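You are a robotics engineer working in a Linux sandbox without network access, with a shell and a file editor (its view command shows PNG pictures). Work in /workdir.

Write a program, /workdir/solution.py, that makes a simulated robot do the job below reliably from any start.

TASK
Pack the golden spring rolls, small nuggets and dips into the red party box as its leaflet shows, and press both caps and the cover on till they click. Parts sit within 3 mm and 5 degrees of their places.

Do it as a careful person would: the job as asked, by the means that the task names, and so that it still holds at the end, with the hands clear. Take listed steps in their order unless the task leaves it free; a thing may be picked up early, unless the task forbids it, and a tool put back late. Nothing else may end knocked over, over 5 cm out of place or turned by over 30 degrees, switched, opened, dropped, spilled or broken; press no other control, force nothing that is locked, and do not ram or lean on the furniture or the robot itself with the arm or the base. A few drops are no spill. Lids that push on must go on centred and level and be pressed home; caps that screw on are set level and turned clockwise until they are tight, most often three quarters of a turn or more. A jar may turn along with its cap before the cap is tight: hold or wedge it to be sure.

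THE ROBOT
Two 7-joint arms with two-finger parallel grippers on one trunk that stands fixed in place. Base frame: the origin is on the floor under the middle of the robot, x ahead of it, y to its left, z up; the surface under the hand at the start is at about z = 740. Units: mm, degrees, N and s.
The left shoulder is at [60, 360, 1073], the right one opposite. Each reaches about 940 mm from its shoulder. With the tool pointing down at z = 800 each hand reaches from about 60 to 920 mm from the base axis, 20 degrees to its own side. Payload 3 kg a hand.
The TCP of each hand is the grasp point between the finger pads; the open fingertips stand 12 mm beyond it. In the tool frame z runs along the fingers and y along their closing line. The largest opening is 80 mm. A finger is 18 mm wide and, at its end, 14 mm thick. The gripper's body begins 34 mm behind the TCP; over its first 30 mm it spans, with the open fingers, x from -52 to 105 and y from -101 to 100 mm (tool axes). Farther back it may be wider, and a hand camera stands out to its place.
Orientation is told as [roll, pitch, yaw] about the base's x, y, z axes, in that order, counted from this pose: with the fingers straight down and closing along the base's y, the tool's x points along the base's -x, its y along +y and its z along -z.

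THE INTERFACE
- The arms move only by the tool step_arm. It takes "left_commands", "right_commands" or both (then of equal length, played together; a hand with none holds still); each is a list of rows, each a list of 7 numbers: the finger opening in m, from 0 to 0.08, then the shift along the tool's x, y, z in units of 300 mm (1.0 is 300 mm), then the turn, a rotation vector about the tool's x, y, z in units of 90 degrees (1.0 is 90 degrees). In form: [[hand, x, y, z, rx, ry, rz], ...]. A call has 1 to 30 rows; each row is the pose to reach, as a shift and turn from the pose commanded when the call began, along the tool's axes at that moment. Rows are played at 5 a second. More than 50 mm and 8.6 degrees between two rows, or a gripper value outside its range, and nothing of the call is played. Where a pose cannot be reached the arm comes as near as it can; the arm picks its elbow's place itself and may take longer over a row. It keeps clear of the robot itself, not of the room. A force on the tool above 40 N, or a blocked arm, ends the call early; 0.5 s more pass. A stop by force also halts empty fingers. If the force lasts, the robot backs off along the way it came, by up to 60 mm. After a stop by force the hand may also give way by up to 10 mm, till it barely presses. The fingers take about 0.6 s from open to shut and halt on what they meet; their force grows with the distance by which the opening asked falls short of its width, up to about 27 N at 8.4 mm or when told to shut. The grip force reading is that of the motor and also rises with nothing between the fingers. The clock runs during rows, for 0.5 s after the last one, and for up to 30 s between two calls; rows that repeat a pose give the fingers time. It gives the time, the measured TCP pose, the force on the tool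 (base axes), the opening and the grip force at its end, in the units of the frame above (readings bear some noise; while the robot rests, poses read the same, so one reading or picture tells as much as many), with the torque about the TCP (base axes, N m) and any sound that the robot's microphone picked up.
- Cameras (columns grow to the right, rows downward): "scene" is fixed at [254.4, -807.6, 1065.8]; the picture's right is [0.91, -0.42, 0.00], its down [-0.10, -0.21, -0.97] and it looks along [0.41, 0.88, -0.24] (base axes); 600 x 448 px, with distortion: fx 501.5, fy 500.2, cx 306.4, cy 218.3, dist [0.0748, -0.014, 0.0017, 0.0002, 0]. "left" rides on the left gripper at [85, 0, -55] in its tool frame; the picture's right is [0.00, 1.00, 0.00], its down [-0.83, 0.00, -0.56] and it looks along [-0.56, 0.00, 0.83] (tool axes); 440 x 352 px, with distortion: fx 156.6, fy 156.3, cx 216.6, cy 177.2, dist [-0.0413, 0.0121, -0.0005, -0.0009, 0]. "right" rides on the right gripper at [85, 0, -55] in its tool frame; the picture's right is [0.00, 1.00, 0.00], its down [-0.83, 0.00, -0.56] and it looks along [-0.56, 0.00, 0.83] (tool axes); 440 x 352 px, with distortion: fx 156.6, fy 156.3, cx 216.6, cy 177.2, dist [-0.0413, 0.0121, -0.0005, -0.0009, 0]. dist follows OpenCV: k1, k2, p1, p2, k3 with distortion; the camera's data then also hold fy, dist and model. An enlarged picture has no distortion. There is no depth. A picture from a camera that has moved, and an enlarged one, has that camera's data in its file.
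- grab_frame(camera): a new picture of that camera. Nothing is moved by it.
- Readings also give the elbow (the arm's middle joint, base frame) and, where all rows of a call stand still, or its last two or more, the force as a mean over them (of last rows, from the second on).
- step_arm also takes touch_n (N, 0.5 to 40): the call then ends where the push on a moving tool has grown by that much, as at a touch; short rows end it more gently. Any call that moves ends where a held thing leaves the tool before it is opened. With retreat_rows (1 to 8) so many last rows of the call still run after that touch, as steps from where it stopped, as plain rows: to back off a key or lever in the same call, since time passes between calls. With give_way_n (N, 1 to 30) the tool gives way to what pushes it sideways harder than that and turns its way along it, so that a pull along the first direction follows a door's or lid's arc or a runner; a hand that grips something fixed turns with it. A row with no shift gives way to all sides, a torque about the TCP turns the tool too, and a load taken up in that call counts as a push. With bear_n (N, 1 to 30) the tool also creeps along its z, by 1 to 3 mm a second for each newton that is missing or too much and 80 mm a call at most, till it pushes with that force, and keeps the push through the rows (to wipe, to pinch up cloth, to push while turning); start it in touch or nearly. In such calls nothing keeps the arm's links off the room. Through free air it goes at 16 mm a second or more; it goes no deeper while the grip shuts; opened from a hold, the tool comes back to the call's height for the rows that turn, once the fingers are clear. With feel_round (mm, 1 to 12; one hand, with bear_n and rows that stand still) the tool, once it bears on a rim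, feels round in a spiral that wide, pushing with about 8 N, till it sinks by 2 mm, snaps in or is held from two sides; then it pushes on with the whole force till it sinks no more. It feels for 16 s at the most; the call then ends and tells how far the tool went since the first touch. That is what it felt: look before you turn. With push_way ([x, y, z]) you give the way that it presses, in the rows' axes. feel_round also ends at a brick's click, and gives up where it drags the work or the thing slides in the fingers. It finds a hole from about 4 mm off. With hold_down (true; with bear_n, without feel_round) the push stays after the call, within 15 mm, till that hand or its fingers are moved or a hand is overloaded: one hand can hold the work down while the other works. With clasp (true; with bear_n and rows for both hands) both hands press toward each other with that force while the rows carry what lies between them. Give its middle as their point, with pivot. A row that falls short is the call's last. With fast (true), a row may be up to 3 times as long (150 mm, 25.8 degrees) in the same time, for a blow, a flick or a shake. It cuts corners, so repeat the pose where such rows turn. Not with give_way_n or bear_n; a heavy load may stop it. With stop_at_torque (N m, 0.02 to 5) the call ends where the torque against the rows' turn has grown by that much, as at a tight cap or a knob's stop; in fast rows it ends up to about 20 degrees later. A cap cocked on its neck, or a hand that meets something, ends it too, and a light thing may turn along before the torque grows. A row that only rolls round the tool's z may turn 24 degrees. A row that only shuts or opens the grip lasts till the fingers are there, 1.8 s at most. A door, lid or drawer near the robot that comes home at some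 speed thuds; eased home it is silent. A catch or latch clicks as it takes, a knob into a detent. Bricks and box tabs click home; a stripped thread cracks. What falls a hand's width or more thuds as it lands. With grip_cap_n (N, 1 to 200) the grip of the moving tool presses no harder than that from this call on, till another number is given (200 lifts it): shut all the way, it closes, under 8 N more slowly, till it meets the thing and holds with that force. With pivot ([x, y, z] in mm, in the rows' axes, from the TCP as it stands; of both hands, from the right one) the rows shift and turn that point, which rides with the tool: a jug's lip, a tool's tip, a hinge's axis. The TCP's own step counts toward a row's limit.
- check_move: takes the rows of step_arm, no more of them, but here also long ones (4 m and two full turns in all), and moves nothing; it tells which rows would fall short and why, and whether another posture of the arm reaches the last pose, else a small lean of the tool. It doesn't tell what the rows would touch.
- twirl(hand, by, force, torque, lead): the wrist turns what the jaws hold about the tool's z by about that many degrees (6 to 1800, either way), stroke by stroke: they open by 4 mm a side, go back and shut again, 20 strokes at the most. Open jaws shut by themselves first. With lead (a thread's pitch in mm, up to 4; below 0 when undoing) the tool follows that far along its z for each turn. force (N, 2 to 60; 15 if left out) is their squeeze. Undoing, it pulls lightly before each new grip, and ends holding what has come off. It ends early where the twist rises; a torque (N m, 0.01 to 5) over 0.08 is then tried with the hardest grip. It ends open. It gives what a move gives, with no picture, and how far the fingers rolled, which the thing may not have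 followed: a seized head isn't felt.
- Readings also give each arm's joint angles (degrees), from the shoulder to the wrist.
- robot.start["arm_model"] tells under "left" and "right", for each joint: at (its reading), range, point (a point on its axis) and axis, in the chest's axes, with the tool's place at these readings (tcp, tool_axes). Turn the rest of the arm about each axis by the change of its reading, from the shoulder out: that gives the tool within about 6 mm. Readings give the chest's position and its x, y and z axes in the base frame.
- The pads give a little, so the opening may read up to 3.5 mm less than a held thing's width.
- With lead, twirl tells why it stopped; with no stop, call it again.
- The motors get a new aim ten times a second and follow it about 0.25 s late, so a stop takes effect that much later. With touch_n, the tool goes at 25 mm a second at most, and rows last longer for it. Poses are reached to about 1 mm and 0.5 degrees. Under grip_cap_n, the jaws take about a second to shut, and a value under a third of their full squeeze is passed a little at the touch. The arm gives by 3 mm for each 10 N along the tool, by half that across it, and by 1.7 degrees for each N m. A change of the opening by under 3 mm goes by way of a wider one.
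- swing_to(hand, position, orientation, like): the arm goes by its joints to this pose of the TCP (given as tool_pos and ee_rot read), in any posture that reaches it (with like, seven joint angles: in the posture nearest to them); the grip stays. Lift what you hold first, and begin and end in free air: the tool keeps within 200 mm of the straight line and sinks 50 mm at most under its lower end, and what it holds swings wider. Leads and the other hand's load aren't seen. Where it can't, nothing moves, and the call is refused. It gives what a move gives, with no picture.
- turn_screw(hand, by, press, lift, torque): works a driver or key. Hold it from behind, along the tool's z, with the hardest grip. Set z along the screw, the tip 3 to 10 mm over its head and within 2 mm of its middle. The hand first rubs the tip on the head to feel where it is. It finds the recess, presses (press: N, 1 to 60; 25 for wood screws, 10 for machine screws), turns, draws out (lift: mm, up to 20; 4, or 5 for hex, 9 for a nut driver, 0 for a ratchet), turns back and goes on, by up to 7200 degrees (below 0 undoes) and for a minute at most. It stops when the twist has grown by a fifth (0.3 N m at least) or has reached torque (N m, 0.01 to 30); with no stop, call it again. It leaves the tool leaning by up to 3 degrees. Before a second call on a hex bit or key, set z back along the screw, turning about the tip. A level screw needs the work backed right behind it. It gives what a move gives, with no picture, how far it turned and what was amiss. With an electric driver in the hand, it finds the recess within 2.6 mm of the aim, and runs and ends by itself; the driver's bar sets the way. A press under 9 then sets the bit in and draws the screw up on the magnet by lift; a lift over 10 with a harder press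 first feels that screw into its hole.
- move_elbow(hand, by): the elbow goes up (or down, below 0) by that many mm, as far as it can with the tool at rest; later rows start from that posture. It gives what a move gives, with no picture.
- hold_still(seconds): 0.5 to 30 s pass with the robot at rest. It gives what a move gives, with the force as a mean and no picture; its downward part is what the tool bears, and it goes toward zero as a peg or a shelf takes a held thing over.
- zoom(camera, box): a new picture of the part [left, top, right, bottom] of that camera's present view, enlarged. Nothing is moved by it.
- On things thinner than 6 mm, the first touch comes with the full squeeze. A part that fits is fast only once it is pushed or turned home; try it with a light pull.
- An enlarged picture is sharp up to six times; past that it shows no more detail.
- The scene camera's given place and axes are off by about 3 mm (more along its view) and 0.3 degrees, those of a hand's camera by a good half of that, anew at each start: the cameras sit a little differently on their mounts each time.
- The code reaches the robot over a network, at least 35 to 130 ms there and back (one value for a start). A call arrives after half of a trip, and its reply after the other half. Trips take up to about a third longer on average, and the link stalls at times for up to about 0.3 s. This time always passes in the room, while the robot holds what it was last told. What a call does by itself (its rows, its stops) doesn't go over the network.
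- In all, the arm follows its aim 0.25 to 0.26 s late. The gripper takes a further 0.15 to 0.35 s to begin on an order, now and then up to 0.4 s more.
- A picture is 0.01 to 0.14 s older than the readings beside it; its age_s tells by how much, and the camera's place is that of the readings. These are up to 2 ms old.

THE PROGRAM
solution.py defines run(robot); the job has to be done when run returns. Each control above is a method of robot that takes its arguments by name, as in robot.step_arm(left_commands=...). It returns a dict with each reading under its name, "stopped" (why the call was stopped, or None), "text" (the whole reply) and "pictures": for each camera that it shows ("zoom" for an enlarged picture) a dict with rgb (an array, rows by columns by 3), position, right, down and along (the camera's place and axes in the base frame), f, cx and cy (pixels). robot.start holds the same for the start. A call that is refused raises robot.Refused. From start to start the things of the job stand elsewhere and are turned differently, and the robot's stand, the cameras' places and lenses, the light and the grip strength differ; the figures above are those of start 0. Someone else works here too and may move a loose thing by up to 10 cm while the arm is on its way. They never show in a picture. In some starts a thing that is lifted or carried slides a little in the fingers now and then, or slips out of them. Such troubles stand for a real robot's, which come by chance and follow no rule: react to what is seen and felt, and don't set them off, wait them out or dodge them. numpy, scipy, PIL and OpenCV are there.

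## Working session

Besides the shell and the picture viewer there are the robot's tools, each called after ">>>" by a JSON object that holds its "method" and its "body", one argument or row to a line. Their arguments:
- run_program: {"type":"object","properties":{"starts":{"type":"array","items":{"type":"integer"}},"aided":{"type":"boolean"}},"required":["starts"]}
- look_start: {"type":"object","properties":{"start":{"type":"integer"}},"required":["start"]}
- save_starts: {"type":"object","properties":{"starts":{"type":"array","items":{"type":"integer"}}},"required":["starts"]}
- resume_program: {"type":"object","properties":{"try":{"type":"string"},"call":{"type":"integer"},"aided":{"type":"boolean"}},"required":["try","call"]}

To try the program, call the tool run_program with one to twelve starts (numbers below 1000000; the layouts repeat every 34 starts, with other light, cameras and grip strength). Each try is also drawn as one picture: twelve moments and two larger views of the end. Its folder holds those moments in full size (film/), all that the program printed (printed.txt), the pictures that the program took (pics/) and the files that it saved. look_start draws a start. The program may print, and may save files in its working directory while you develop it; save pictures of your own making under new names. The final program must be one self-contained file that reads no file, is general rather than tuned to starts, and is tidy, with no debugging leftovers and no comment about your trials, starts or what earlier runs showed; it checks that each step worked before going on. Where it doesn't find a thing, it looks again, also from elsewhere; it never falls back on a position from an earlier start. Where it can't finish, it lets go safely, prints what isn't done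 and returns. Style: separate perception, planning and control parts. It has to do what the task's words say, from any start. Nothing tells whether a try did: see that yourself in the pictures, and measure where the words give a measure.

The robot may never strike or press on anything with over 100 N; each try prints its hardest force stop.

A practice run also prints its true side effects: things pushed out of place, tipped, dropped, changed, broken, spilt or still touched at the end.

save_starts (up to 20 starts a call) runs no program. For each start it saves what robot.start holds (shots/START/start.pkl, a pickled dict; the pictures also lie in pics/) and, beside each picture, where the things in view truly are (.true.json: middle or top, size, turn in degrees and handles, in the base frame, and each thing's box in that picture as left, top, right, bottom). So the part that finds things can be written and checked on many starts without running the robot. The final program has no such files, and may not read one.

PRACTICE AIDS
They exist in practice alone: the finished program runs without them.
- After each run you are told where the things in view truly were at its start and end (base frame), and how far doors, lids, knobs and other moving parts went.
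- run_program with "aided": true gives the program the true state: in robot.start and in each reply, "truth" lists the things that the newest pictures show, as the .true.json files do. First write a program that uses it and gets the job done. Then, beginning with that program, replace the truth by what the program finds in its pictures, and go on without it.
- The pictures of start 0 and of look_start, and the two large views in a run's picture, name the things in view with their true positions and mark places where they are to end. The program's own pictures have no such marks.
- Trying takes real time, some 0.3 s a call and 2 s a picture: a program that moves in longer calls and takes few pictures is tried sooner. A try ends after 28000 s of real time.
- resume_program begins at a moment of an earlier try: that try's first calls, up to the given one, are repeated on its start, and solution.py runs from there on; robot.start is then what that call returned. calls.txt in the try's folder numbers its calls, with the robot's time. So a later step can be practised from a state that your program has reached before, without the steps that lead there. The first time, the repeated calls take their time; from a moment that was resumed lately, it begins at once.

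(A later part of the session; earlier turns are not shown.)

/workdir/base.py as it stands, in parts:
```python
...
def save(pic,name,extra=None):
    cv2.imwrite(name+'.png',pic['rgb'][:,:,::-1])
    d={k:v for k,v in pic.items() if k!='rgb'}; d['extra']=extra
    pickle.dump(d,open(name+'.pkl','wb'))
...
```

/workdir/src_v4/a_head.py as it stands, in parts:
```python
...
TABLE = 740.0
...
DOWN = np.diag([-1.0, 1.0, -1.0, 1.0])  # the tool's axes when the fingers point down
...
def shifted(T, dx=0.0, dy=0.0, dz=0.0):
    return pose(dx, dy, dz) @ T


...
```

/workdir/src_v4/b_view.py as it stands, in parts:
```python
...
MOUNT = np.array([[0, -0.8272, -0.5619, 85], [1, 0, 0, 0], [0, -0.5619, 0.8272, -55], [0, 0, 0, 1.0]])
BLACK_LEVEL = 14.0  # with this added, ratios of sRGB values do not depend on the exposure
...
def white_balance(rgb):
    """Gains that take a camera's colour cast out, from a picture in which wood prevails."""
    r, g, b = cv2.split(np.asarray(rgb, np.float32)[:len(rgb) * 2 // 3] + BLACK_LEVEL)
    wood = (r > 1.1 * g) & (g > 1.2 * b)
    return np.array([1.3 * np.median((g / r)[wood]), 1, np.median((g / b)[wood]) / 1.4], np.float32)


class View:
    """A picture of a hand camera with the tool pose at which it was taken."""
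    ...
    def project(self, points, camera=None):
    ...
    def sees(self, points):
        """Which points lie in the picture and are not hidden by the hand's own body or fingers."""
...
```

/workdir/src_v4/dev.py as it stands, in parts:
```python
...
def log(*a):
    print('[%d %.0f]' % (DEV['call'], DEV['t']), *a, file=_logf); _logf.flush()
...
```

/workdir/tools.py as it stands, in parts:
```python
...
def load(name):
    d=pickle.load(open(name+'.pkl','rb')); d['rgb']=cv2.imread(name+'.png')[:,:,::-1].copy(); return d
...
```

>>> {"method": "save_starts", "body": {
  "starts": [279,280,281,282,283,284,285,286,287,288,289,290,291,292,293,294,295,296,297,298]
}}

```text
shots/279: start.pkl, pics/000_scene.true.json, pics/000_right.true.json, pics/000_left.true.json
shots/280: start.pkl, pics/000_scene.true.json, pics/000_right.true.json, pics/000_left.true.json
shots/281: start.pkl, pics/000_scene.true.json, pics/000_right.true.json, pics/000_left.true.json
shots/282: start.pkl, pics/000_scene.true.json, pics/000_right.true.json, pics/000_left.true.json
shots/283: start.pkl, pics/000_scene.true.json, pics/000_right.true.json, pics/000_left.true.json
shots/284: start.pkl, pics/000_scene.true.json, pics/000_right.true.json, pics/000_left.true.json
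shots/285: start.pkl, pics/000_scene.true.json, pics/000_right.true.json, pics/000_left.true.json
shots/286: start.pkl, pics/000_scene.true.json, pics/000_right.true.json, pics/000_left.true.json
shots/287: start.pkl, pics/000_scene.true.json, pics/000_right.true.json, pics/000_left.true.json
shots/288: start.pkl, pics/000_scene.true.json, pics/000_right.true.json, pics/000_left.true.json
shots/289: start.pkl, pics/000_scene.true.json, pics/000_right.true.json, pics/000_left.true.json
shots/290: start.pkl, pics/000_scene.true.json, pics/000_right.true.json, pics/000_left.true.json
shots/291: start.pkl, pics/000_scene.true.json, pics/000_right.true.json, pics/000_left.true.json
shots/292: start.pkl, pics/000_scene.true.json, pics/000_right.true.json, pics/000_left.true.json
shots/293: start.pkl, pics/000_scene.true.json, pics/000_right.true.json, pics/000_left.true.json
shots/294: start.pkl, pics/000_scene.true.json, pics/000_right.true.json, pics/000_left.true.json
shots/295: start.pkl, pics/000_scene.true.json, pics/000_right.true.json, pics/000_left.true.json
shots/296: start.pkl, pics/000_scene.true.json, pics/000_right.true.json, pics/000_left.true.json
shots/297: start.pkl, pics/000_scene.true.json, pics/000_right.true.json, pics/000_left.true.json
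shots/298: start.pkl, pics/000_scene.true.json, pics/000_right.true.json, pics/000_left.true.json
```

>>> {"method": "save_starts", "body": {
  "starts": [306,307,308,309,310,311,312,313,314,315,316,317,318,319,320,321,322,323,324,325]
}}

```text
shots/306: start.pkl, pics/000_scene.true.json, pics/000_right.true.json, pics/000_left.true.json
shots/307: start.pkl, pics/000_scene.true.json, pics/000_right.true.json, pics/000_left.true.json
shots/308: start.pkl, pics/000_scene.true.json, pics/000_right.true.json, pics/000_left.true.json
shots/309: start.pkl, pics/000_scene.true.json, pics/000_right.true.json, pics/000_left.true.json
shots/310: start.pkl, pics/000_scene.true.json, pics/000_right.true.json, pics/000_left.true.json
shots/311: start.pkl, pics/000_scene.true.json, pics/000_right.true.json, pics/000_left.true.json
shots/312: start.pkl, pics/000_scene.true.json, pics/000_right.true.json, pics/000_left.true.json
shots/313: start.pkl, pics/000_scene.true.json, pics/000_right.true.json, pics/000_left.true.json
shots/314: start.pkl, pics/000_scene.true.json, pics/000_right.true.json, pics/000_left.true.json
shots/315: start.pkl, pics/000_scene.true.json, pics/000_right.true.json, pics/000_left.true.json
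shots/316: start.pkl, pics/000_scene.true.json, pics/000_right.true.json, pics/000_left.true.json
shots/317: start.pkl, pics/000_scene.true.json, pics/000_right.true.json, pics/000_left.true.json
shots/318: start.pkl, pics/000_scene.true.json, pics/000_right.true.json, pics/000_left.true.json
shots/319: start.pkl, pics/000_scene.true.json, pics/000_right.true.json, pics/000_left.true.json
shots/320: start.pkl, pics/000_scene.true.json, pics/000_right.true.json, pics/000_left.true.json
shots/321: start.pkl, pics/000_scene.true.json, pics/000_right.true.json, pics/000_left.true.json
shots/322: start.pkl, pics/000_scene.true.json, pics/000_right.true.json, pics/000_left.true.json
shots/323: start.pkl, pics/000_scene.true.json, pics/000_right.true.json, pics/000_left.true.json
shots/324: start.pkl, pics/000_scene.true.json, pics/000_right.true.json, pics/000_left.true.json
shots/325: start.pkl, pics/000_scene.true.json, pics/000_right.true.json, pics/000_left.true.json
```

>>> {"method": "save_starts", "body": {
  "starts": [347,348,349,350,351,352,353,354,355,356,357,358,359,360,361,362,363,364,365,366]
}}

```text
shots/347: start.pkl, pics/000_scene.true.json, pics/000_right.true.json, pics/000_left.true.json
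shots/348: start.pkl, pics/000_scene.true.json, pics/000_right.true.json, pics/000_left.true.json
shots/349: start.pkl, pics/000_scene.true.json, pics/000_right.true.json, pics/000_left.true.json
shots/350: start.pkl, pics/000_scene.true.json, pics/000_right.true.json, pics/000_left.true.json
shots/351: start.pkl, pics/000_scene.true.json, pics/000_right.true.json, pics/000_left.true.json
shots/352: start.pkl, pics/000_scene.true.json, pics/000_right.true.json, pics/000_left.true.json
shots/353: start.pkl, pics/000_scene.true.json, pics/000_right.true.json, pics/000_left.true.json
shots/354: start.pkl, pics/000_scene.true.json, pics/000_right.true.json, pics/000_left.true.json
shots/355: start.pkl, pics/000_scene.true.json, pics/000_right.true.json, pics/000_left.true.json
shots/356: start.pkl, pics/000_scene.true.json, pics/000_right.true.json, pics/000_left.true.json
shots/357: start.pkl, pics/000_scene.true.json, pics/000_right.true.json, pics/000_left.true.json
shots/358: start.pkl, pics/000_scene.true.json, pics/000_right.true.json, pics/000_left.true.json
shots/359: start.pkl, pics/000_scene.true.json, pics/000_right.true.json, pics/000_left.true.json
shots/360: start.pkl, pics/000_scene.true.json, pics/000_right.true.json, pics/000_left.true.json
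shots/361: start.pkl, pics/000_scene.true.json, pics/000_right.true.json, pics/000_left.true.json
shots/362: start.pkl, pics/000_scene.true.json, pics/000_right.true.json, pics/000_left.true.json
shots/363: start.pkl, pics/000_scene.true.json, pics/000_right.true.json, pics/000_left.true.json
shots/364: start.pkl, pics/000_scene.true.json, pics/000_right.true.json, pics/000_left.true.json
shots/365: start.pkl, pics/000_scene.true.json, pics/000_right.true.json, pics/000_left.true.json
shots/366: start.pkl, pics/000_scene.true.json, pics/000_right.true.json, pics/000_left.true.json
```

>>> {"method": "save_starts", "body": {
  "starts": [374,375,376,377,378,379,380,381,382,383,384,385,386,387,388,389,390,391,392,393]
}}

```text
shots/374: start.pkl, pics/000_scene.true.json, pics/000_right.true.json, pics/000_left.true.json
shots/375: start.pkl, pics/000_scene.true.json, pics/000_right.true.json, pics/000_left.true.json
shots/376: start.pkl, pics/000_scene.true.json, pics/000_right.true.json, pics/000_left.true.json
shots/377: start.pkl, pics/000_scene.true.json, pics/000_right.true.json, pics/000_left.true.json
shots/378: start.pkl, pics/000_scene.true.json, pics/000_right.true.json, pics/000_left.true.json
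shots/379: start.pkl, pics/000_scene.true.json, pics/000_right.true.json, pics/000_left.true.json
shots/380: start.pkl, pics/000_scene.true.json, pics/000_right.true.json, pics/000_left.true.json
shots/381: start.pkl, pics/000_scene.true.json, pics/000_right.true.json, pics/000_left.true.json
shots/382: start.pkl, pics/000_scene.true.json, pics/000_right.true.json, pics/000_left.true.json
shots/383: start.pkl, pics/000_scene.true.json, pics/000_right.true.json, pics/000_left.true.json
shots/384: start.pkl, pics/000_scene.true.json, pics/000_right.true.json, pics/000_left.true.json
shots/385: start.pkl, pics/000_scene.true.json, pics/000_right.true.json, pics/000_left.true.json
shots/386: start.pkl, pics/000_scene.true.json, pics/000_right.true.json, pics/000_left.true.json
shots/387: start.pkl, pics/000_scene.true.json, pics/000_right.true.json, pics/000_left.true.json
shots/388: start.pkl, pics/000_scene.true.json, pics/000_right.true.json, pics/000_left.true.json
shots/389: start.pkl, pics/000_scene.true.json, pics/000_right.true.json, pics/000_left.true.json
shots/390: start.pkl, pics/000_scene.true.json, pics/000_right.true.json, pics/000_left.true.json
shots/391: start.pkl, pics/000_scene.true.json, pics/000_right.true.json, pics/000_left.true.json
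shots/392: start.pkl, pics/000_scene.true.json, pics/000_right.true.json, pics/000_left.true.json
shots/393: start.pkl, pics/000_scene.true.json, pics/000_right.true.json, pics/000_left.true.json
```

>>> {"method": "save_starts", "body": {
  "starts": [415,416,417,418,419,420,421,422,423,424,425,426,427,428,429,430,431,432,433,434]
}}

```text
shots/415: start.pkl, pics/000_scene.true.json, pics/000_right.true.json, pics/000_left.true.json
shots/416: start.pkl, pics/000_scene.true.json, pics/000_right.true.json, pics/000_left.true.json
shots/417: start.pkl, pics/000_scene.true.json, pics/000_right.true.json, pics/000_left.true.json
shots/418: start.pkl, pics/000_scene.true.json, pics/000_right.true.json, pics/000_left.true.json
shots/419: start.pkl, pics/000_scene.true.json, pics/000_right.true.json, pics/000_left.true.json
shots/420: start.pkl, pics/000_scene.true.json, pics/000_right.true.json, pics/000_left.true.json
shots/421: start.pkl, pics/000_scene.true.json, pics/000_right.true.json, pics/000_left.true.json
shots/422: start.pkl, pics/000_scene.true.json, pics/000_right.true.json, pics/000_left.true.json
shots/423: start.pkl, pics/000_scene.true.json, pics/000_right.true.json, pics/000_left.true.json
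shots/424: start.pkl, pics/000_scene.true.json, pics/000_right.true.json, pics/000_left.true.json
shots/425: start.pkl, pics/000_scene.true.json, pics/000_right.true.json, pics/000_left.true.json
shots/426: start.pkl, pics/000_scene.true.json, pics/000_right.true.json, pics/000_left.true.json
shots/427: start.pkl, pics/000_scene.true.json, pics/000_right.true.json, pics/000_left.true.json
shots/428: start.pkl, pics/000_scene.true.json, pics/000_right.true.json, pics/000_left.true.json
shots/429: start.pkl, pics/000_scene.true.json, pics/000_right.true.json, pics/000_left.true.json
shots/430: start.pkl, pics/000_scene.true.json, pics/000_right.true.json, pics/000_left.true.json
shots/431: start.pkl, pics/000_scene.true.json, pics/000_right.true.json, pics/000_left.true.json
shots/432: start.pkl, pics/000_scene.true.json, pics/000_right.true.json, pics/000_left.true.json
shots/433: start.pkl, pics/000_scene.true.json, pics/000_right.true.json, pics/000_left.true.json
shots/434: start.pkl, pics/000_scene.true.json, pics/000_right.true.json, pics/000_left.true.json
```

```bash
cd /workdir && cat > t27.py <<'EOF'
from lib import *
def wb_mode(rgb):
    r, g, b = cv2.split(cv2.blur(np.asarray(rgb, np.float32)[:len(rgb) * 2 // 3] + BLACK_LEVEL, (3, 3)))
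    hue = np.stack([np.log(r / g), np.log(g / b)], -1)[(g > 1.15 * b) & (r < 1.8 * g) & (g > 60)]
    middle = np.median(hue, 0)
    for width in (0.15, 0.1, 0.06, 0.06):
        middle = np.median(hue[np.linalg.norm(hue - middle, axis=1) < width], 0)
    return middle
R=[]
for d in sorted(glob.glob('shots/*'),key=lambda d:int(d[6:])):
    st=pickle.load(open(d+'/start.pkl','rb'))
    for side in ('left','right'):
        p=st['pictures'][side]; T=np.eye(4); T[:3,:3]=Rotation.from_euler('xyz',st[side+'_ee_rot'],degrees=True).as_matrix(); T=shifted(T@DOWN,*st[side+'_tool_pos'])
        v=View(p,T,MOUNT,80,np.ones(3,np.float32))
        P=np.stack([*np.meshgrid(np.arange(340,430,4),np.arange(-500,400,4)),np.full((225,23),TABLE)],-1).reshape(-1,3)
        P=P[v.sees(P)]; uv=v.project(P).round().astype(int); c=v.rgb[uv[:,1],uv[:,0]]
        ref=np.median(np.log(c[:,:2]/c[:,1:]),0) if len(P)>50 else np.full(2,np.nan)
        old=white_balance(p['rgb']); old=np.log([1.3/old[0],old[2]*1.4])
        g=v.rgb[:230,:,1]; noise=np.median(abs(g-cv2.blur(g,(3,3))))
        gr=np.hypot(*np.gradient(g)); g2=np.hypot(*np.gradient(cv2.GaussianBlur(g,(0,0),1.5))); k=g2>np.percentile(g2,99)
        R.append([int(d[6:]),side=='left',*ref,*old,*wb_mode(p['rgb']),np.median(c[:,1]) if len(P) else np.nan,noise,np.median(gr[k]/g2[k]),(p['rgb'][:230,:,0]>252).mean(),*T[:3,3],len(P)])
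R=np.array(R); np.save('cams.npy',R)
n='start left refu refv oldu oldv newu newv bright noise sharp clip x y z n'.split()
for k in range(2,len(n)): print(n[k],np.nanpercentile(R[:,k],[0,1,5,50,95,99,100]))
for nm,k in (('old',4),('new',6)):
    e=np.linalg.norm(R[:,k:k+2]-R[:,2:4],axis=1); print(nm,np.nanpercentile(e,[50,90,95,99,100]),np.isnan(e).sum())
    for i in np.argsort(-np.nan_to_num(e))[:6]: print('  ',R[i,:9])
EOF
python3 t27.py 2>&1 | tail -32
```

```text
refu [-0.05  0.17  0.21  0.25  0.3   0.33  0.35]
refv [0.16 0.26 0.28 0.34 0.39 0.41 0.44]
oldu [0.16 0.18 0.21 0.26 0.3  0.34 0.48]
oldv [0.23 0.27 0.29 0.34 0.39 0.41 0.42]
newu [-0.04  0.18  0.21  0.26  0.3   0.32  0.35]
newv [0.18 0.27 0.29 0.34 0.39 0.41 0.43]
bright [106.  116.5 121.  144.  172.  194.5 210. ]
noise [0.67 0.67 0.67 0.78 1.01 1.2  1.22]
sharp [1.46 1.49 1.54 1.82 2.11 2.16 2.17]
clip [0.   0.   0.   0.   0.01 0.06 0.23]
x [406.4  445.4  467.59 551.1  652.8  672.88 679.7 ]
y [-415.3  -395.35 -357.19  -85.85  227.37  252.91  566.1 ]
z [ 982.2   983.06  986.89 1036.8  1086.22 1090.18 1091.9 ]
n [   0.      0.      0.   1965.   3960.45 4338.68 4810.  ]
old [0.01 0.02 0.02 0.03 0.53] 70
   [179.     0.    -0.05   0.16   0.48   0.23  -0.04   0.18 142.  ]
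   [287.     1.     0.29   0.39   0.36   0.42   0.28   0.38 181.  ]
   [385.     1.     0.34   0.44   0.33   0.41   0.34   0.43 127.  ]
   [  0.     0.     0.26   0.32   0.28   0.34   0.28   0.34 166.  ]
   [306.     0.     0.26   0.31   0.27   0.34   0.27   0.34 132.  ]
   [315.     0.     0.23   0.31   0.24   0.33   0.24   0.33 132.  ]
new [0.01 0.02 0.02 0.03 0.03] 70
   [  0.     0.     0.26   0.32   0.28   0.34   0.28   0.34 166.  ]
   [306.     0.     0.26   0.31   0.27   0.34   0.27   0.34 132.  ]
   [256.     0.     0.22   0.29   0.23   0.32   0.23   0.32 206.  ]
   [  6.     0.     0.27   0.33   0.28   0.35   0.28   0.36 120.  ]
   [364.     0.     0.28   0.36   0.3    0.38   0.3    0.38 152.  ]
   [315.     0.     0.23   0.31   0.24   0.33   0.24   0.33 132.  ]
```

```bash
cd /workdir && cat mk.sh && wc -l src/*.py && cat src/a_head.py src/b_view.py && cat t27.py && cat ed.py lib.py
```

```text
#!/bin/bash
# ./mk.sh          final build;   ./mk.sh dev [more]   with the development hooks
cd /workdir
if [ $# = 0 ]; then cat src/[a-h]_*.py | grep -v '# DEV$' > solution.py
else cat src/[a-h]_*.py > solution.py; for f in "$@"; do cat src/$f.py >> solution.py; done; fi
python3 -m py_compile solution.py
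   79 src/a_head.py
  283 src/b_view.py
  231 src/c_parts.py
   35 src/col1.py
   46 src/dev.py
  229 src/e_plan.py
   73 src/exp1.py
   44 src/exp2.py
   18 src/exp3.py
  148 src/f_hand.py
  223 src/g_scout.py
  303 src/h_pack.py
    1 src/x_cfg.py
   28 src/x_drop.py
   14 src/x_drop2.py
   26 src/x_grip.py
   19 src/x_open.py
   12 src/x_res.py
   22 src/x_roll.py
 1834 total
"""Packs the party box as its leaflet shows: dividers, rack, rolls, nuggets, dips, caps, cover.

Lengths are in mm, angles in degrees, forces in N. Poses are 4 x 4 matrices in the base frame.
"""
from collections import namedtuple
from functools import partial
from itertools import product

import cv2
import numpy as np
from scipy.ndimage import map_coordinates
from scipy.spatial.transform import Rotation

# =====================================================================================
# Geometry
# =====================================================================================

TABLE = 740.0
TIP = 12.0  # the fingertips stand this far beyond the TCP


def pose(x=0.0, y=0.0, z=0.0, yaw=0.0):
    c, s = np.cos(np.radians(yaw)), np.sin(np.radians(yaw))
    return np.array([[c, -s, 0, x], [s, c, 0, y], [0, 0, 1, z], [0, 0, 0, 1.0]])


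def twist(step):
    """Pose from a shift and a rotation vector."""
    out = np.eye(4)
    out[:3, :3] = cv2.Rodrigues(np.radians(np.asarray(step[3:6], float)))[0]
    out[:3, 3] = step[:3]
    return out


def untwist(T):
    return np.r_[T[:3, 3], Rotation.from_matrix(T[:3, :3]).as_rotvec(degrees=True)]


inv = np.linalg.inv
DOWN = np.diag([-1.0, 1.0, -1.0, 1.0])  # the tool's axes when the fingers point down


def tool_at(x, y, z, yaw=0.0, pitch=0.0, roll=0.0):
    """Tool pose with the fingers down; at yaw 0 the camera is on the robot's side."""
    return pose(x, y, z, yaw) @ twist([0, 0, 0, 0, pitch, 0]) @ twist([0, 0, 0, roll, 0, 0]) @ DOWN


def apply(T, points):
    return np.asarray(points, float) @ T[:3, :3].T + T[:3, 3]


def wrap(angle, period=360.0):
    return (angle + period / 2) % period - period / 2


def yaw_of(T):
    """Heading of a part, taken from its y axis; it holds for a tool pointing down, too."""
    return float(np.degrees(np.arctan2(-T[0, 1], T[1, 1])))


def shifted(T, dx=0.0, dy=0.0, dz=0.0):
    return pose(dx, dy, dz) @ T


def at_height(T, z):
    return shifted(T, dz=z - T[2, 3])


def raised(T, z):
    return at_height(T, max(T[2, 3], z))


def apart(a, b):
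    """Level distance between two poses."""
    return float(np.hypot(*(a[:2, 3] - b[:2, 3])))


def unit(v):
    return v / (np.linalg.norm(v, axis=-1, keepdims=True) + 1e-12)


# =====================================================================================
# Perception: pictures, search and edge fitting
# =====================================================================================

MOUNT = np.array([[0, -0.8272, -0.5619, 85], [1, 0, 0, 0], [0, -0.5619, 0.8272, -55], [0, 0, 0, 1.0]])
BLACK_LEVEL = 14.0  # with this added, ratios of sRGB values do not depend on the exposure


def ramp(value, zero, one):
    return np.clip((value - zero) / (one - zero), 0, 1)


# Channels of the balanced colours r, g, b, in which the table's wood reads 1 : 0.77 : 0.55.
BRIGHTNESS = {
    "red": lambda r, g, b: r,
    "green": lambda r, g, b: g,
    "blue": lambda r, g, b: b,
    "warm": lambda r, g, b: 1.5 * (r - 1.2 * b),
    "leafy": lambda r, g, b: 2 * (g - r),
    "ruddy": lambda r, g, b: r - 2 * g + b,
}
# Channels of u = log(r / g), v = log(g / b) and the log brightness, all counted from the wood's.
HUES = {
    "gilt": lambda u, v, light: 2 * (v - 2 * u) + light,
    "pale": lambda u, v, light: -2 * (u + v),
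    "is black": lambda u, v, light: ramp(v, -0.06, -0.16) * ramp(light, 0.0, -0.3),
    "is red": lambda u, v, light: ramp(u - 0.5 * v, 0.1, 0.3),
    "is gold": lambda u, v, light: ramp(v - 2 * u + 0.3 * np.maximum(light, 0), 0.08, 0.22) * ramp(u, -0.25, -0.15),
    "is steel": lambda u, v, light: ramp(u + v, -0.06, -0.25),
    "is food": lambda u, v, light: ramp(u + v, 0.1, 0.24) * ramp(u - v, 0.15, 0.0) * ramp(v - 4 * u, 0.5, 0.3),
    "is mustard": lambda u, v, light: ramp(v, 0.3, 0.55) * ramp(u, 0.25, 0.12),
    "is chili": lambda u, v, light: ramp(u, 0.25, 0.5),
    "is green": lambda u, v, light: ramp(u, -0.33, -0.48),
}


def white_balance(rgb):
    """Gains that take a camera's colour cast out, from a picture in which wood prevails."""
    r, g, b = cv2.split(np.asarray(rgb, np.float32)[:len(rgb) * 2 // 3] + BLACK_LEVEL)
    wood = (r > 1.1 * g) & (g > 1.2 * b)
    return np.array([1.3 * np.median((g / r)[wood]), 1, np.median((g / b)[wood]) / 1.4], np.float32)


class View:
    """A picture of a hand camera with the tool pose at which it was taken."""

    def __init__(self, picture, tool, mount, gap, balance):
        self.rgb = (np.asarray(picture["rgb"], np.float32) + BLACK_LEVEL) * balance
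        self.f = np.array([picture["f"], picture.get("fy", picture["f"])])
        self.centre = np.array([picture["cx"], picture["cy"]]) - 0.5
        self.dist = picture.get("dist")
        self.tool, self.gap = tool, gap
        self.set_mount(mount)
        self.channels = {}

    def set_mount(self, mount):
        self.camera = self.tool @ mount
        self.eye = self.camera[:3, 3]

    def project(self, points, camera=None):
        camera = self.camera if camera is None else camera
        local = (np.asarray(points, float) - camera[:3, 3]) @ camera[:3, :3]
        depth = np.maximum(local[..., 2], 1e-3)
        x, y = np.clip(local[..., 0] / depth, -3, 3), np.clip(local[..., 1] / depth, -3, 3)
        if self.dist is not None:
            k1, k2, p1, p2, k3 = self.dist
            r2 = x * x + y * y
            gain = 1 + r2 * (k1 + r2 * (k2 + r2 * k3))
            x, y = (x * gain + 2 * p1 * x * y + p2 * (r2 + 2 * x * x),
                    y * gain + p1 * (r2 + 2 * y * y) + 2 * p2 * x * y)
        return np.stack([x, y], -1) * self.f + self.centre

    def scale(self, points):
        """Pixels per mm at these points."""
        return self.f[0] / np.maximum((points - self.eye) @ self.camera[:3, 2], 20)

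    def channel(self, name):
        if name not in self.channels:
            r, g, b = cv2.split(cv2.GaussianBlur(self.rgb, (0, 0), 0.6))
            if name in BRIGHTNESS:
                self.channels[name] = BRIGHTNESS[name](r, g, b)
            else:
                u, v = np.log(r / g / 1.3), np.log(g / b / 1.4)
                wood = (abs(u) < 0.06) & (abs(v) < 0.1)
                level = np.median(g[wood]) if wood.mean() > 0.05 else 170.0
                self.channels[name] = (100 * HUES[name](u, v, np.log(g / level))).astype(np.float32)
        return self.channels[name]

    def sample(self, name, uv):
        return map_coordinates(self.channel(name), [uv[..., 1], uv[..., 0]], order=1, mode="nearest")

    def sees(self, points):
        """Which points lie in the picture and are not hidden by the hand's own body or fingers."""
        uv = self.project(points)
        height, width = self.rgb.shape[:2]
        inside = (uv > 2).all(-1) & (uv[..., 0] < width - 3) & (uv[..., 1] < height - 3)
        to_tool = inv(self.tool)
        eye = apply(to_tool, self.eye)
        ray = apply(to_tool, points) - eye
        inside &= ray[..., 2] > -0.27 * ray[..., 0]
        for face in (12.0, 0.0, -12.0):
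            share = (face - eye[0]) / np.minimum(ray[..., 0], -1e-6)
            side = abs(eye[1] + share * ray[..., 1]) - self.gap / 2
            z = eye[2] + share * ray[..., 2]
            thick = np.interp(z, [-22, -5, 0], [28, 18, 16.5])
            hollow = np.interp(z, [-22, -7, -6], [8, 5, -1.5])
            inside &= ~((share < 1) & (z < TIP + 1.5) & (side > hollow) & (side < thick))
        return inside


Sighting = namedtuple("Sighting", "score pose")


def colour_map(views, colour, ground):
    """How much of a colour lies at each ground point, each taken from the nearest view that shows it."""
    value, nearest = np.zeros(ground.shape[:2], np.float32), np.full(ground.shape[:2], np.inf)
    for view in views:
        distance = np.where(view.sees(ground), np.linalg.norm(ground - view.eye, axis=-1), np.inf)
        better = distance < nearest
        value[better], nearest[better] = view.sample(colour, view.project(ground[better])) / 100, distance[better]
    return value


def search(views, part, height, middle, span, count=1):
    """Likely poses of a part standing at a height within a window, by its colour and shape; the best first."""
    grain, radius = part.grain, part.size[0] / 2 + 14
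    steps = [np.arange(m - s - radius, m + s + radius, grain) for m, s in zip(middle, span)]
    ground = np.stack([*np.meshgrid(*steps), np.full((len(steps[1]), len(steps[0])), height + part.face)], -1)
    colour = colour_map(views, part.colour, ground)
    side = np.arange(-int(radius / grain), int(radius / grain) + 1) * grain
    x, y = np.meshgrid(side, side)
    best, turn = np.zeros(colour.shape), np.zeros(colour.shape)
    for yaw in np.arange(-90, 90, np.degrees(1.5 * grain / radius)) if part.period else [0.0]:
        c, s = np.cos(np.radians(yaw)), np.sin(np.radians(yaw))
        on, off = (test(abs(c * x + s * y), abs(c * y - s * x)) for test in (part.on, part.off))
        score = cv2.filter2D(colour, -1, (on / on.sum() - off / off.sum()).astype(np.float32))
        turn[score > best] = yaw
        best = np.maximum(best, score)
    best[(abs(ground[..., :2] - middle) > span).any(-1)] = 0
    found = []
    while len(found) < count and best.max() > part.likeness:
        k = np.unravel_index(best.argmax(), best.shape)
        found.append(Sighting(best[k], pose(*ground[k][:2], height, turn[k])))
        local = abs(apply(inv(found[-1].pose), ground))
        best[(local[..., 0] < part.size[0] * 0.7) & (local[..., 1] < max(part.size[1] * 0.8, 14))] = 0
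    return found


def search_in_space(views, part, start, spread):
    """The pose, free in all six ways, at which a flat part covers most of its colour in several views.

    Random poses are drawn about a start, then again and again, ever more narrowly, about the best of them.
    """
    x, y = np.meshgrid(*(np.linspace(-side / 2, side / 2, 14) for side in part.size[:2]))
    face = np.stack([x, y, 0 * x + part.face], -1).reshape(-1, 3)
    random = np.random.default_rng(0)
    for width in np.geomspace(1, 0.04, 30):
        steps = random.normal(0, width * np.array(spread), (150, 6))
        poses = np.stack([start @ twist(step) for step in steps])
        world, score = np.stack([apply(T, face) for T in poses]), 0
        for view in views:
            shown = abs((unit(view.eye - poses[:, :3, 3]) * poses[:, :3, 2]).sum(1))
            score += shown * (view.sample(part.colour, view.project(world)).mean(1) - 50)
        start = start @ twist(steps[score.argsort()[-8:]].mean(0))
    return start


# Points on a part's edge, the edge's direction there, and the side on which a channel is higher.
Edge = namedtuple("Edge", "points along high channel")
Fit = namedtuple("Fit", "pose support spread")


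def edge_in(view, edge, T):
    """The points of an edge that show: in the part, in pixels, and with their normals in the picture."""
    world = apply(T, edge.points)
    keep = view.sees(world)
    world = world[keep]
    uv = view.project(world)
    along = unit(view.project(world + 0.3 * edge.along[keep] @ T[:3, :3].T) - uv)
    normal = np.stack([along[:, 1], -along[:, 0]], 1)
    across = ((view.project(world + 0.3 * edge.high[keep] @ T[:3, :3].T) - uv) * normal).sum(1)
    return edge.points[keep], uv, normal * np.where(across < 0, -1, 1)[:, None]


def find_edge(view, edge, T, reach):
    """Searches across a projected edge; gives the points that show, their pixels, normals and strength."""
    points, uv, normal = edge_in(view, edge, T)
    scale = view.scale(apply(T, points))
    span = np.maximum(reach * scale, 1.5)
    steps = np.arange(-span.max(initial=2) - 2, span.max(initial=2) + 2.01, 0.5)
    profile = view.sample(edge.channel, uv[:, None] + steps[None, :, None] * normal[:, None])
    slope, steps = profile[:, 2:] - profile[:, :-2], steps[1:-1]
    nearness = np.where(abs(steps) <= span[:, None], 1 - 0.4 * (steps / span[:, None]) ** 2, 0)
    best = (slope * nearness).argmax(1)
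    strength = slope[np.arange(len(best)), best]
    weight = np.clip(slope - 0.6 * strength[:, None], 0, None) * (abs(steps - steps[best][:, None]) < 2.1)
    offset = (weight * steps).sum(1) / (weight.sum(1) + 1e-9)
    return points, uv + offset[:, None] * normal, normal / scale[:, None], strength


def find_edges(view, edges, T, reach):
    """Clear edge points of a part in one view, and the number of points that were looked for."""
    found = [find_edge(view, edge, T, reach) for edge in edges]
    clear = [f[3] > max(3.0, 0.25 * np.percentile(f[3], 75)) if len(f[3]) else np.zeros(0, bool) for f in found]
    points, pixels, normals = (np.concatenate([f[k][c] for f, c in zip(found, clear)]) for k in range(3))
    return points, pixels, normals, sum(len(c) for c in clear)


def scan(view, edges, start, span, step=1.5):
    """Tries a grid of poses about a start, within a span for each freedom; gives the one that suits the edges best."""
    lever = max(np.linalg.norm(edge.points[:, :2], axis=1).max(initial=1) for edge in edges)
    steps = [step] * 3 + [np.degrees(step / lever)] * 3
    axes = [np.linspace(-s, s, 2 * int(np.ceil(s / d)) + 1) for s, d in zip(span, steps)]
    shifts, turns = (np.stack(np.meshgrid(*a), -1).reshape(-1, 3) for a in (axes[:3], axes[3:]))
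    score = np.zeros((len(turns), len(shifts)))
    blur = max(0.4 * step * view.scale(start[:3, 3]), 0.5)
    slopes = {name: np.stack(np.gradient(cv2.GaussianBlur(view.channel(name), (0, 0), blur))[::-1], -1) * blur
              for name in {edge.channel for edge in edges}}
    limit = np.array(view.rgb.shape[1::-1]) - 1
    for edge in edges:
        points, _, normal = edge_in(view, edge, start)
        for k, turn in enumerate(turns):
            moved = apply(twist([0, 0, 0, *turn]), points) + shifts[:, None]
            uv = np.clip(np.rint(view.project(apply(start, moved))), 0, limit).astype(int)
            slope = slopes[edge.channel][uv[..., 1], uv[..., 0]]
            score[k] += ((slope * normal).sum(-1) / (np.linalg.norm(slope, axis=-1) + 10)).sum(1)
    k, j = np.unravel_index(score.argmax(), score.shape)
    return np.r_[shifts[j], turns[k]]


def solve(residuals, x, sigma, scale):
    """Robust Gauss-Newton with a prior of the given widths about zero; gives x and its uncertainty."""
    x, free = x.copy(), np.flatnonzero(sigma)
    prior = (0.6 / sigma[free]) ** 2
    for _ in range(5):
        r = residuals(x)
        J = np.stack([(residuals(x + 0.02 * np.eye(len(x))[k]) - r) / 0.02 for k in free], 1)
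        weighted = J / (1 + (r / scale) ** 2)[:, None]
        H = weighted.T @ J + np.diag(prior)
        x[free] -= np.linalg.solve(H, weighted.T @ r + prior * x[free])
    spread = np.zeros(len(x))
    spread[free] = 0.6 * np.sqrt(np.diag(inv(H)))
    return x, spread


def fit_edges(views, edges_of, start, sigma, span=None, tolerance=0.8):
    """Moves a model, within the freedoms that sigma leaves, onto the edges in the pictures."""
    x, sigma = np.zeros(6), np.array(sigma, float)
    if span is not None:
        x = scan(views[0], edges_of(apply(inv(start), views[0].eye)), start, span)
    for reach in (2.5, 2.0, 1.5):
        T = start @ twist(x)
        found = [find_edges(view, edges_of(apply(inv(T), view.eye)), T, reach * tolerance / 0.8) for view in views]

        def residuals(x):
            T = start @ twist(x)
            return np.concatenate([((view.project(apply(T, points)) - pixels) * normals).sum(1)
                                   for view, (points, pixels, normals, _) in zip(views, found)])

        x, spread = solve(residuals, x, sigma, 0.4 * reach * tolerance)
    support = (abs(residuals(x)) < tolerance).sum() / max(sum(f[3] for f in found), 20)
    return Fit(start @ twist(x), support, spread)


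def calibrate(views, box):
    """Finds how a camera sits on its hand, from views of the box taken at different headings."""
    x = np.zeros(12)
    sigma = np.array([20, 20, 0.1, 0, 0, 10, 2, 2, 4, 0.25, 0.25, 0.25])
    for reach in (9, 5, 2.5, 1.5):
        for view in views:
            view.set_mount(MOUNT @ twist(x[6:]))
        found = [find_edges(view, box_edges(None), box @ twist(x), reach) for view in views]

        def residuals(x):
            T, mount = box @ twist(x), MOUNT @ twist(x[6:])
            return np.concatenate([((view.project(apply(T, points), view.tool @ mount) - pixels) * normals).sum(1)
                                   for view, (points, pixels, normals, _) in zip(views, found)])

        x, spread = solve(residuals, x, sigma, max(0.25 * reach, 0.4))
    support = (abs(residuals(x)) < 0.8).sum() / max(sum(f[3] for f in found), 20)
    return MOUNT @ twist(x[6:]), Fit(box @ twist(x), support, spread[:6])
from lib import *
def wb_mode(rgb):
    r, g, b = cv2.split(cv2.blur(np.asarray(rgb, np.float32)[:len(rgb) * 2 // 3] + BLACK_LEVEL, (3, 3)))
    hue = np.stack([np.log(r / g), np.log(g / b)], -1)[(g > 1.15 * b) & (r < 1.8 * g) & (g > 60)]
    middle = np.median(hue, 0)
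    for width in (0.15, 0.1, 0.06, 0.06):
        middle = np.median(hue[np.linalg.norm(hue - middle, axis=1) < width], 0)
    return middle
R=[]
for d in sorted(glob.glob('shots/*'),key=lambda d:int(d[6:])):
    st=pickle.load(open(d+'/start.pkl','rb'))
    for side in ('left','right'):
        p=st['pictures'][side]; T=np.eye(4); T[:3,:3]=Rotation.from_euler('xyz',st[side+'_ee_rot'],degrees=True).as_matrix(); T=shifted(T@DOWN,*st[side+'_tool_pos'])
        v=View(p,T,MOUNT,80,np.ones(3,np.float32))
        P=np.stack([*np.meshgrid(np.arange(340,430,4),np.arange(-500,400,4)),np.full((225,23),TABLE)],-1).reshape(-1,3)
        P=P[v.sees(P)]; uv=v.project(P).round().astype(int); c=v.rgb[uv[:,1],uv[:,0]]
        ref=np.median(np.log(c[:,:2]/c[:,1:]),0) if len(P)>50 else np.full(2,np.nan)
        old=white_balance(p['rgb']); old=np.log([1.3/old[0],old[2]*1.4])
        g=v.rgb[:230,:,1]; noise=np.median(abs(g-cv2.blur(g,(3,3))))
        gr=np.hypot(*np.gradient(g)); g2=np.hypot(*np.gradient(cv2.GaussianBlur(g,(0,0),1.5))); k=g2>np.percentile(g2,99)
        R.append([int(d[6:]),side=='left',*ref,*old,*wb_mode(p['rgb']),np.median(c[:,1]) if len(P) else np.nan,noise,np.median(gr[k]/g2[k]),(p['rgb'][:230,:,0]>252).mean(),*T[:3,3],len(P)])
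R=np.array(R); np.save('cams.npy',R)
n='start left refu refv oldu oldv newu newv bright noise sharp clip x y z n'.split()
for k in range(2,len(n)): print(n[k],np.nanpercentile(R[:,k],[0,1,5,50,95,99,100]))
for nm,k in (('old',4),('new',6)):
    e=np.linalg.norm(R[:,k:k+2]-R[:,2:4],axis=1); print(nm,np.nanpercentile(e,[50,90,95,99,100]),np.isnan(e).sum())
    for i in np.argsort(-np.nan_to_num(e))[:6]: print('  ',R[i,:9])
def sub(f,a,b):
    f='/workdir/src/'+{'a':'a_head','b':'b_view','c':'c_parts','e':'e_plan','f':'f_hand','g':'g_scout','h':'h_pack'}.get(f,f)+'.py'
    s=open(f).read(); assert s.count(a)==1,(f,a,s.count(a)); open(f,'w').write(s.replace(a,b))
def cut(f,a,b,new):
    f='/workdir/src/'+{'a':'a_head','b':'b_view','c':'c_parts','e':'e_plan','f':'f_hand','g':'g_scout','h':'h_pack'}.get(f,f)+'.py'
    s=open(f).read(); assert s.count(a)==1,(f,a,s.count(a)); i=s.index(a); j=s.index(b,i+len(a)); open(f,'w').write(s[:i]+new+s[j:])
import pickle, glob, sys, os, json
for f in sorted(glob.glob('/workdir/src/[a-e]_*.py')): exec(compile(open(f).read(), f, 'exec'))
np.set_printoptions(precision=2, suppress=True, linewidth=200)
def lv(name, mount=None):
    d = pickle.load(open(name + '.pkl', 'rb')); pic = dict(d['pic']); pic['rgb'] = cv2.imread(name + '.png')[:, :, ::-1]
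    v = View(pic, d['tool'], d['mount'] if mount is None else mount, d['gap'], d['balance'] if 'balance' in d else bal(os.path.dirname(name), d['side'])); v.d = d; v.name = name; v.raw = pic['rgb'].copy(); return v
_B = {}
def bal(run, side):
    if (run, side) not in _B:
        for f in sorted(glob.glob(run + '/v*.pkl')):
            if pickle.load(open(f, 'rb'))['side'] == side: _B[run, side] = white_balance(cv2.imread(f[:-4] + '.png')[:, :, ::-1]); break
    return _B[run, side]
def wr(f, im): cv2.imwrite(f, np.ascontiguousarray(np.clip(im, 0, 255).astype(np.uint8)[:, :, ::-1]))
def ortho(v, T, ur, vr, s):
    us = np.arange(ur[0], ur[1], 1 / s); vs = np.arange(vr[1], vr[0], -1 / s)
    U, V = np.meshgrid(us, vs); P = apply(T, np.stack([U, V, 0 * U], -1))
    uv = v.project(P).astype(np.float32)
    return cv2.remap(v.raw, uv[..., 0], uv[..., 1], cv2.INTER_CUBIC)
def gridded(im, ur, vr, s, step=10):
    import tools; return tools.grid(np.clip(im, 0, 255).astype(np.uint8), ur, vr, s, step)
def tpose(t): return pose(*t['centre'], t['yaw'])
def p4(T): return np.r_[T[:3, 3], yaw_of(T)].round(1)
def tile(ims, cols):
    h = max(i.shape[0] for i in ims); w = max(i.shape[1] for i in ims); rows = (len(ims) + cols - 1) // cols
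    M = np.zeros((rows * h, cols * w, 3), np.uint8)
    for k, i in enumerate(ims): M[(k // cols) * h:(k // cols) * h + i.shape[0], (k % cols) * w:(k % cols) * w + i.shape[1]] = np.clip(i, 0, 255)
    return M
def views(run, tag=None, side=None, mounts=None):
    out = []
    for f in sorted(glob.glob('/workdir/runs/%s/v*.pkl' % run)):
        d = pickle.load(open(f, 'rb'))
        if (tag is None or d['tag'] == tag or (tag.endswith('*') and d['tag'].startswith(tag[:-1]))) and side in (None, d['side']): out.append(lv(f[:-4], mounts[d['side']] if mounts else None))
    return out
R10 = ['010_start%d' % s for s in (35, 36, 38, 41, 45, 48, 49, 51)]
def near_truth(v, name, p=None):
    c = [t for t in v.d['truth'] if name in t['name']]
    if p is None:
        ray = v.camera[:3, :3] @ np.r_[(np.array(v.rgb.shape[1::-1]) / 2 - v.centre) / v.f, 1]; p = v.eye + ray * (755 - v.eye[2]) / ray[2]
    return min(c, key=lambda t: np.hypot(*(np.array(t['centre']) - p)[:2])) if c else None
MM = pickle.load(open('/workdir/mounts.pkl', 'rb'))
def overlay(v, shape, T, s=2, col=(0, 255, 255)):
    im = cv2.resize(v.raw, None, fx=s, fy=s, interpolation=cv2.INTER_CUBIC)
    for e in shape(apply(inv(T), v.eye)):
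        for u in edge_in(v, e, T)[1]: cv2.circle(im, tuple(np.rint((u + .5) * s - .5).astype(int).tolist()), 1, col, -1)
    return im
```

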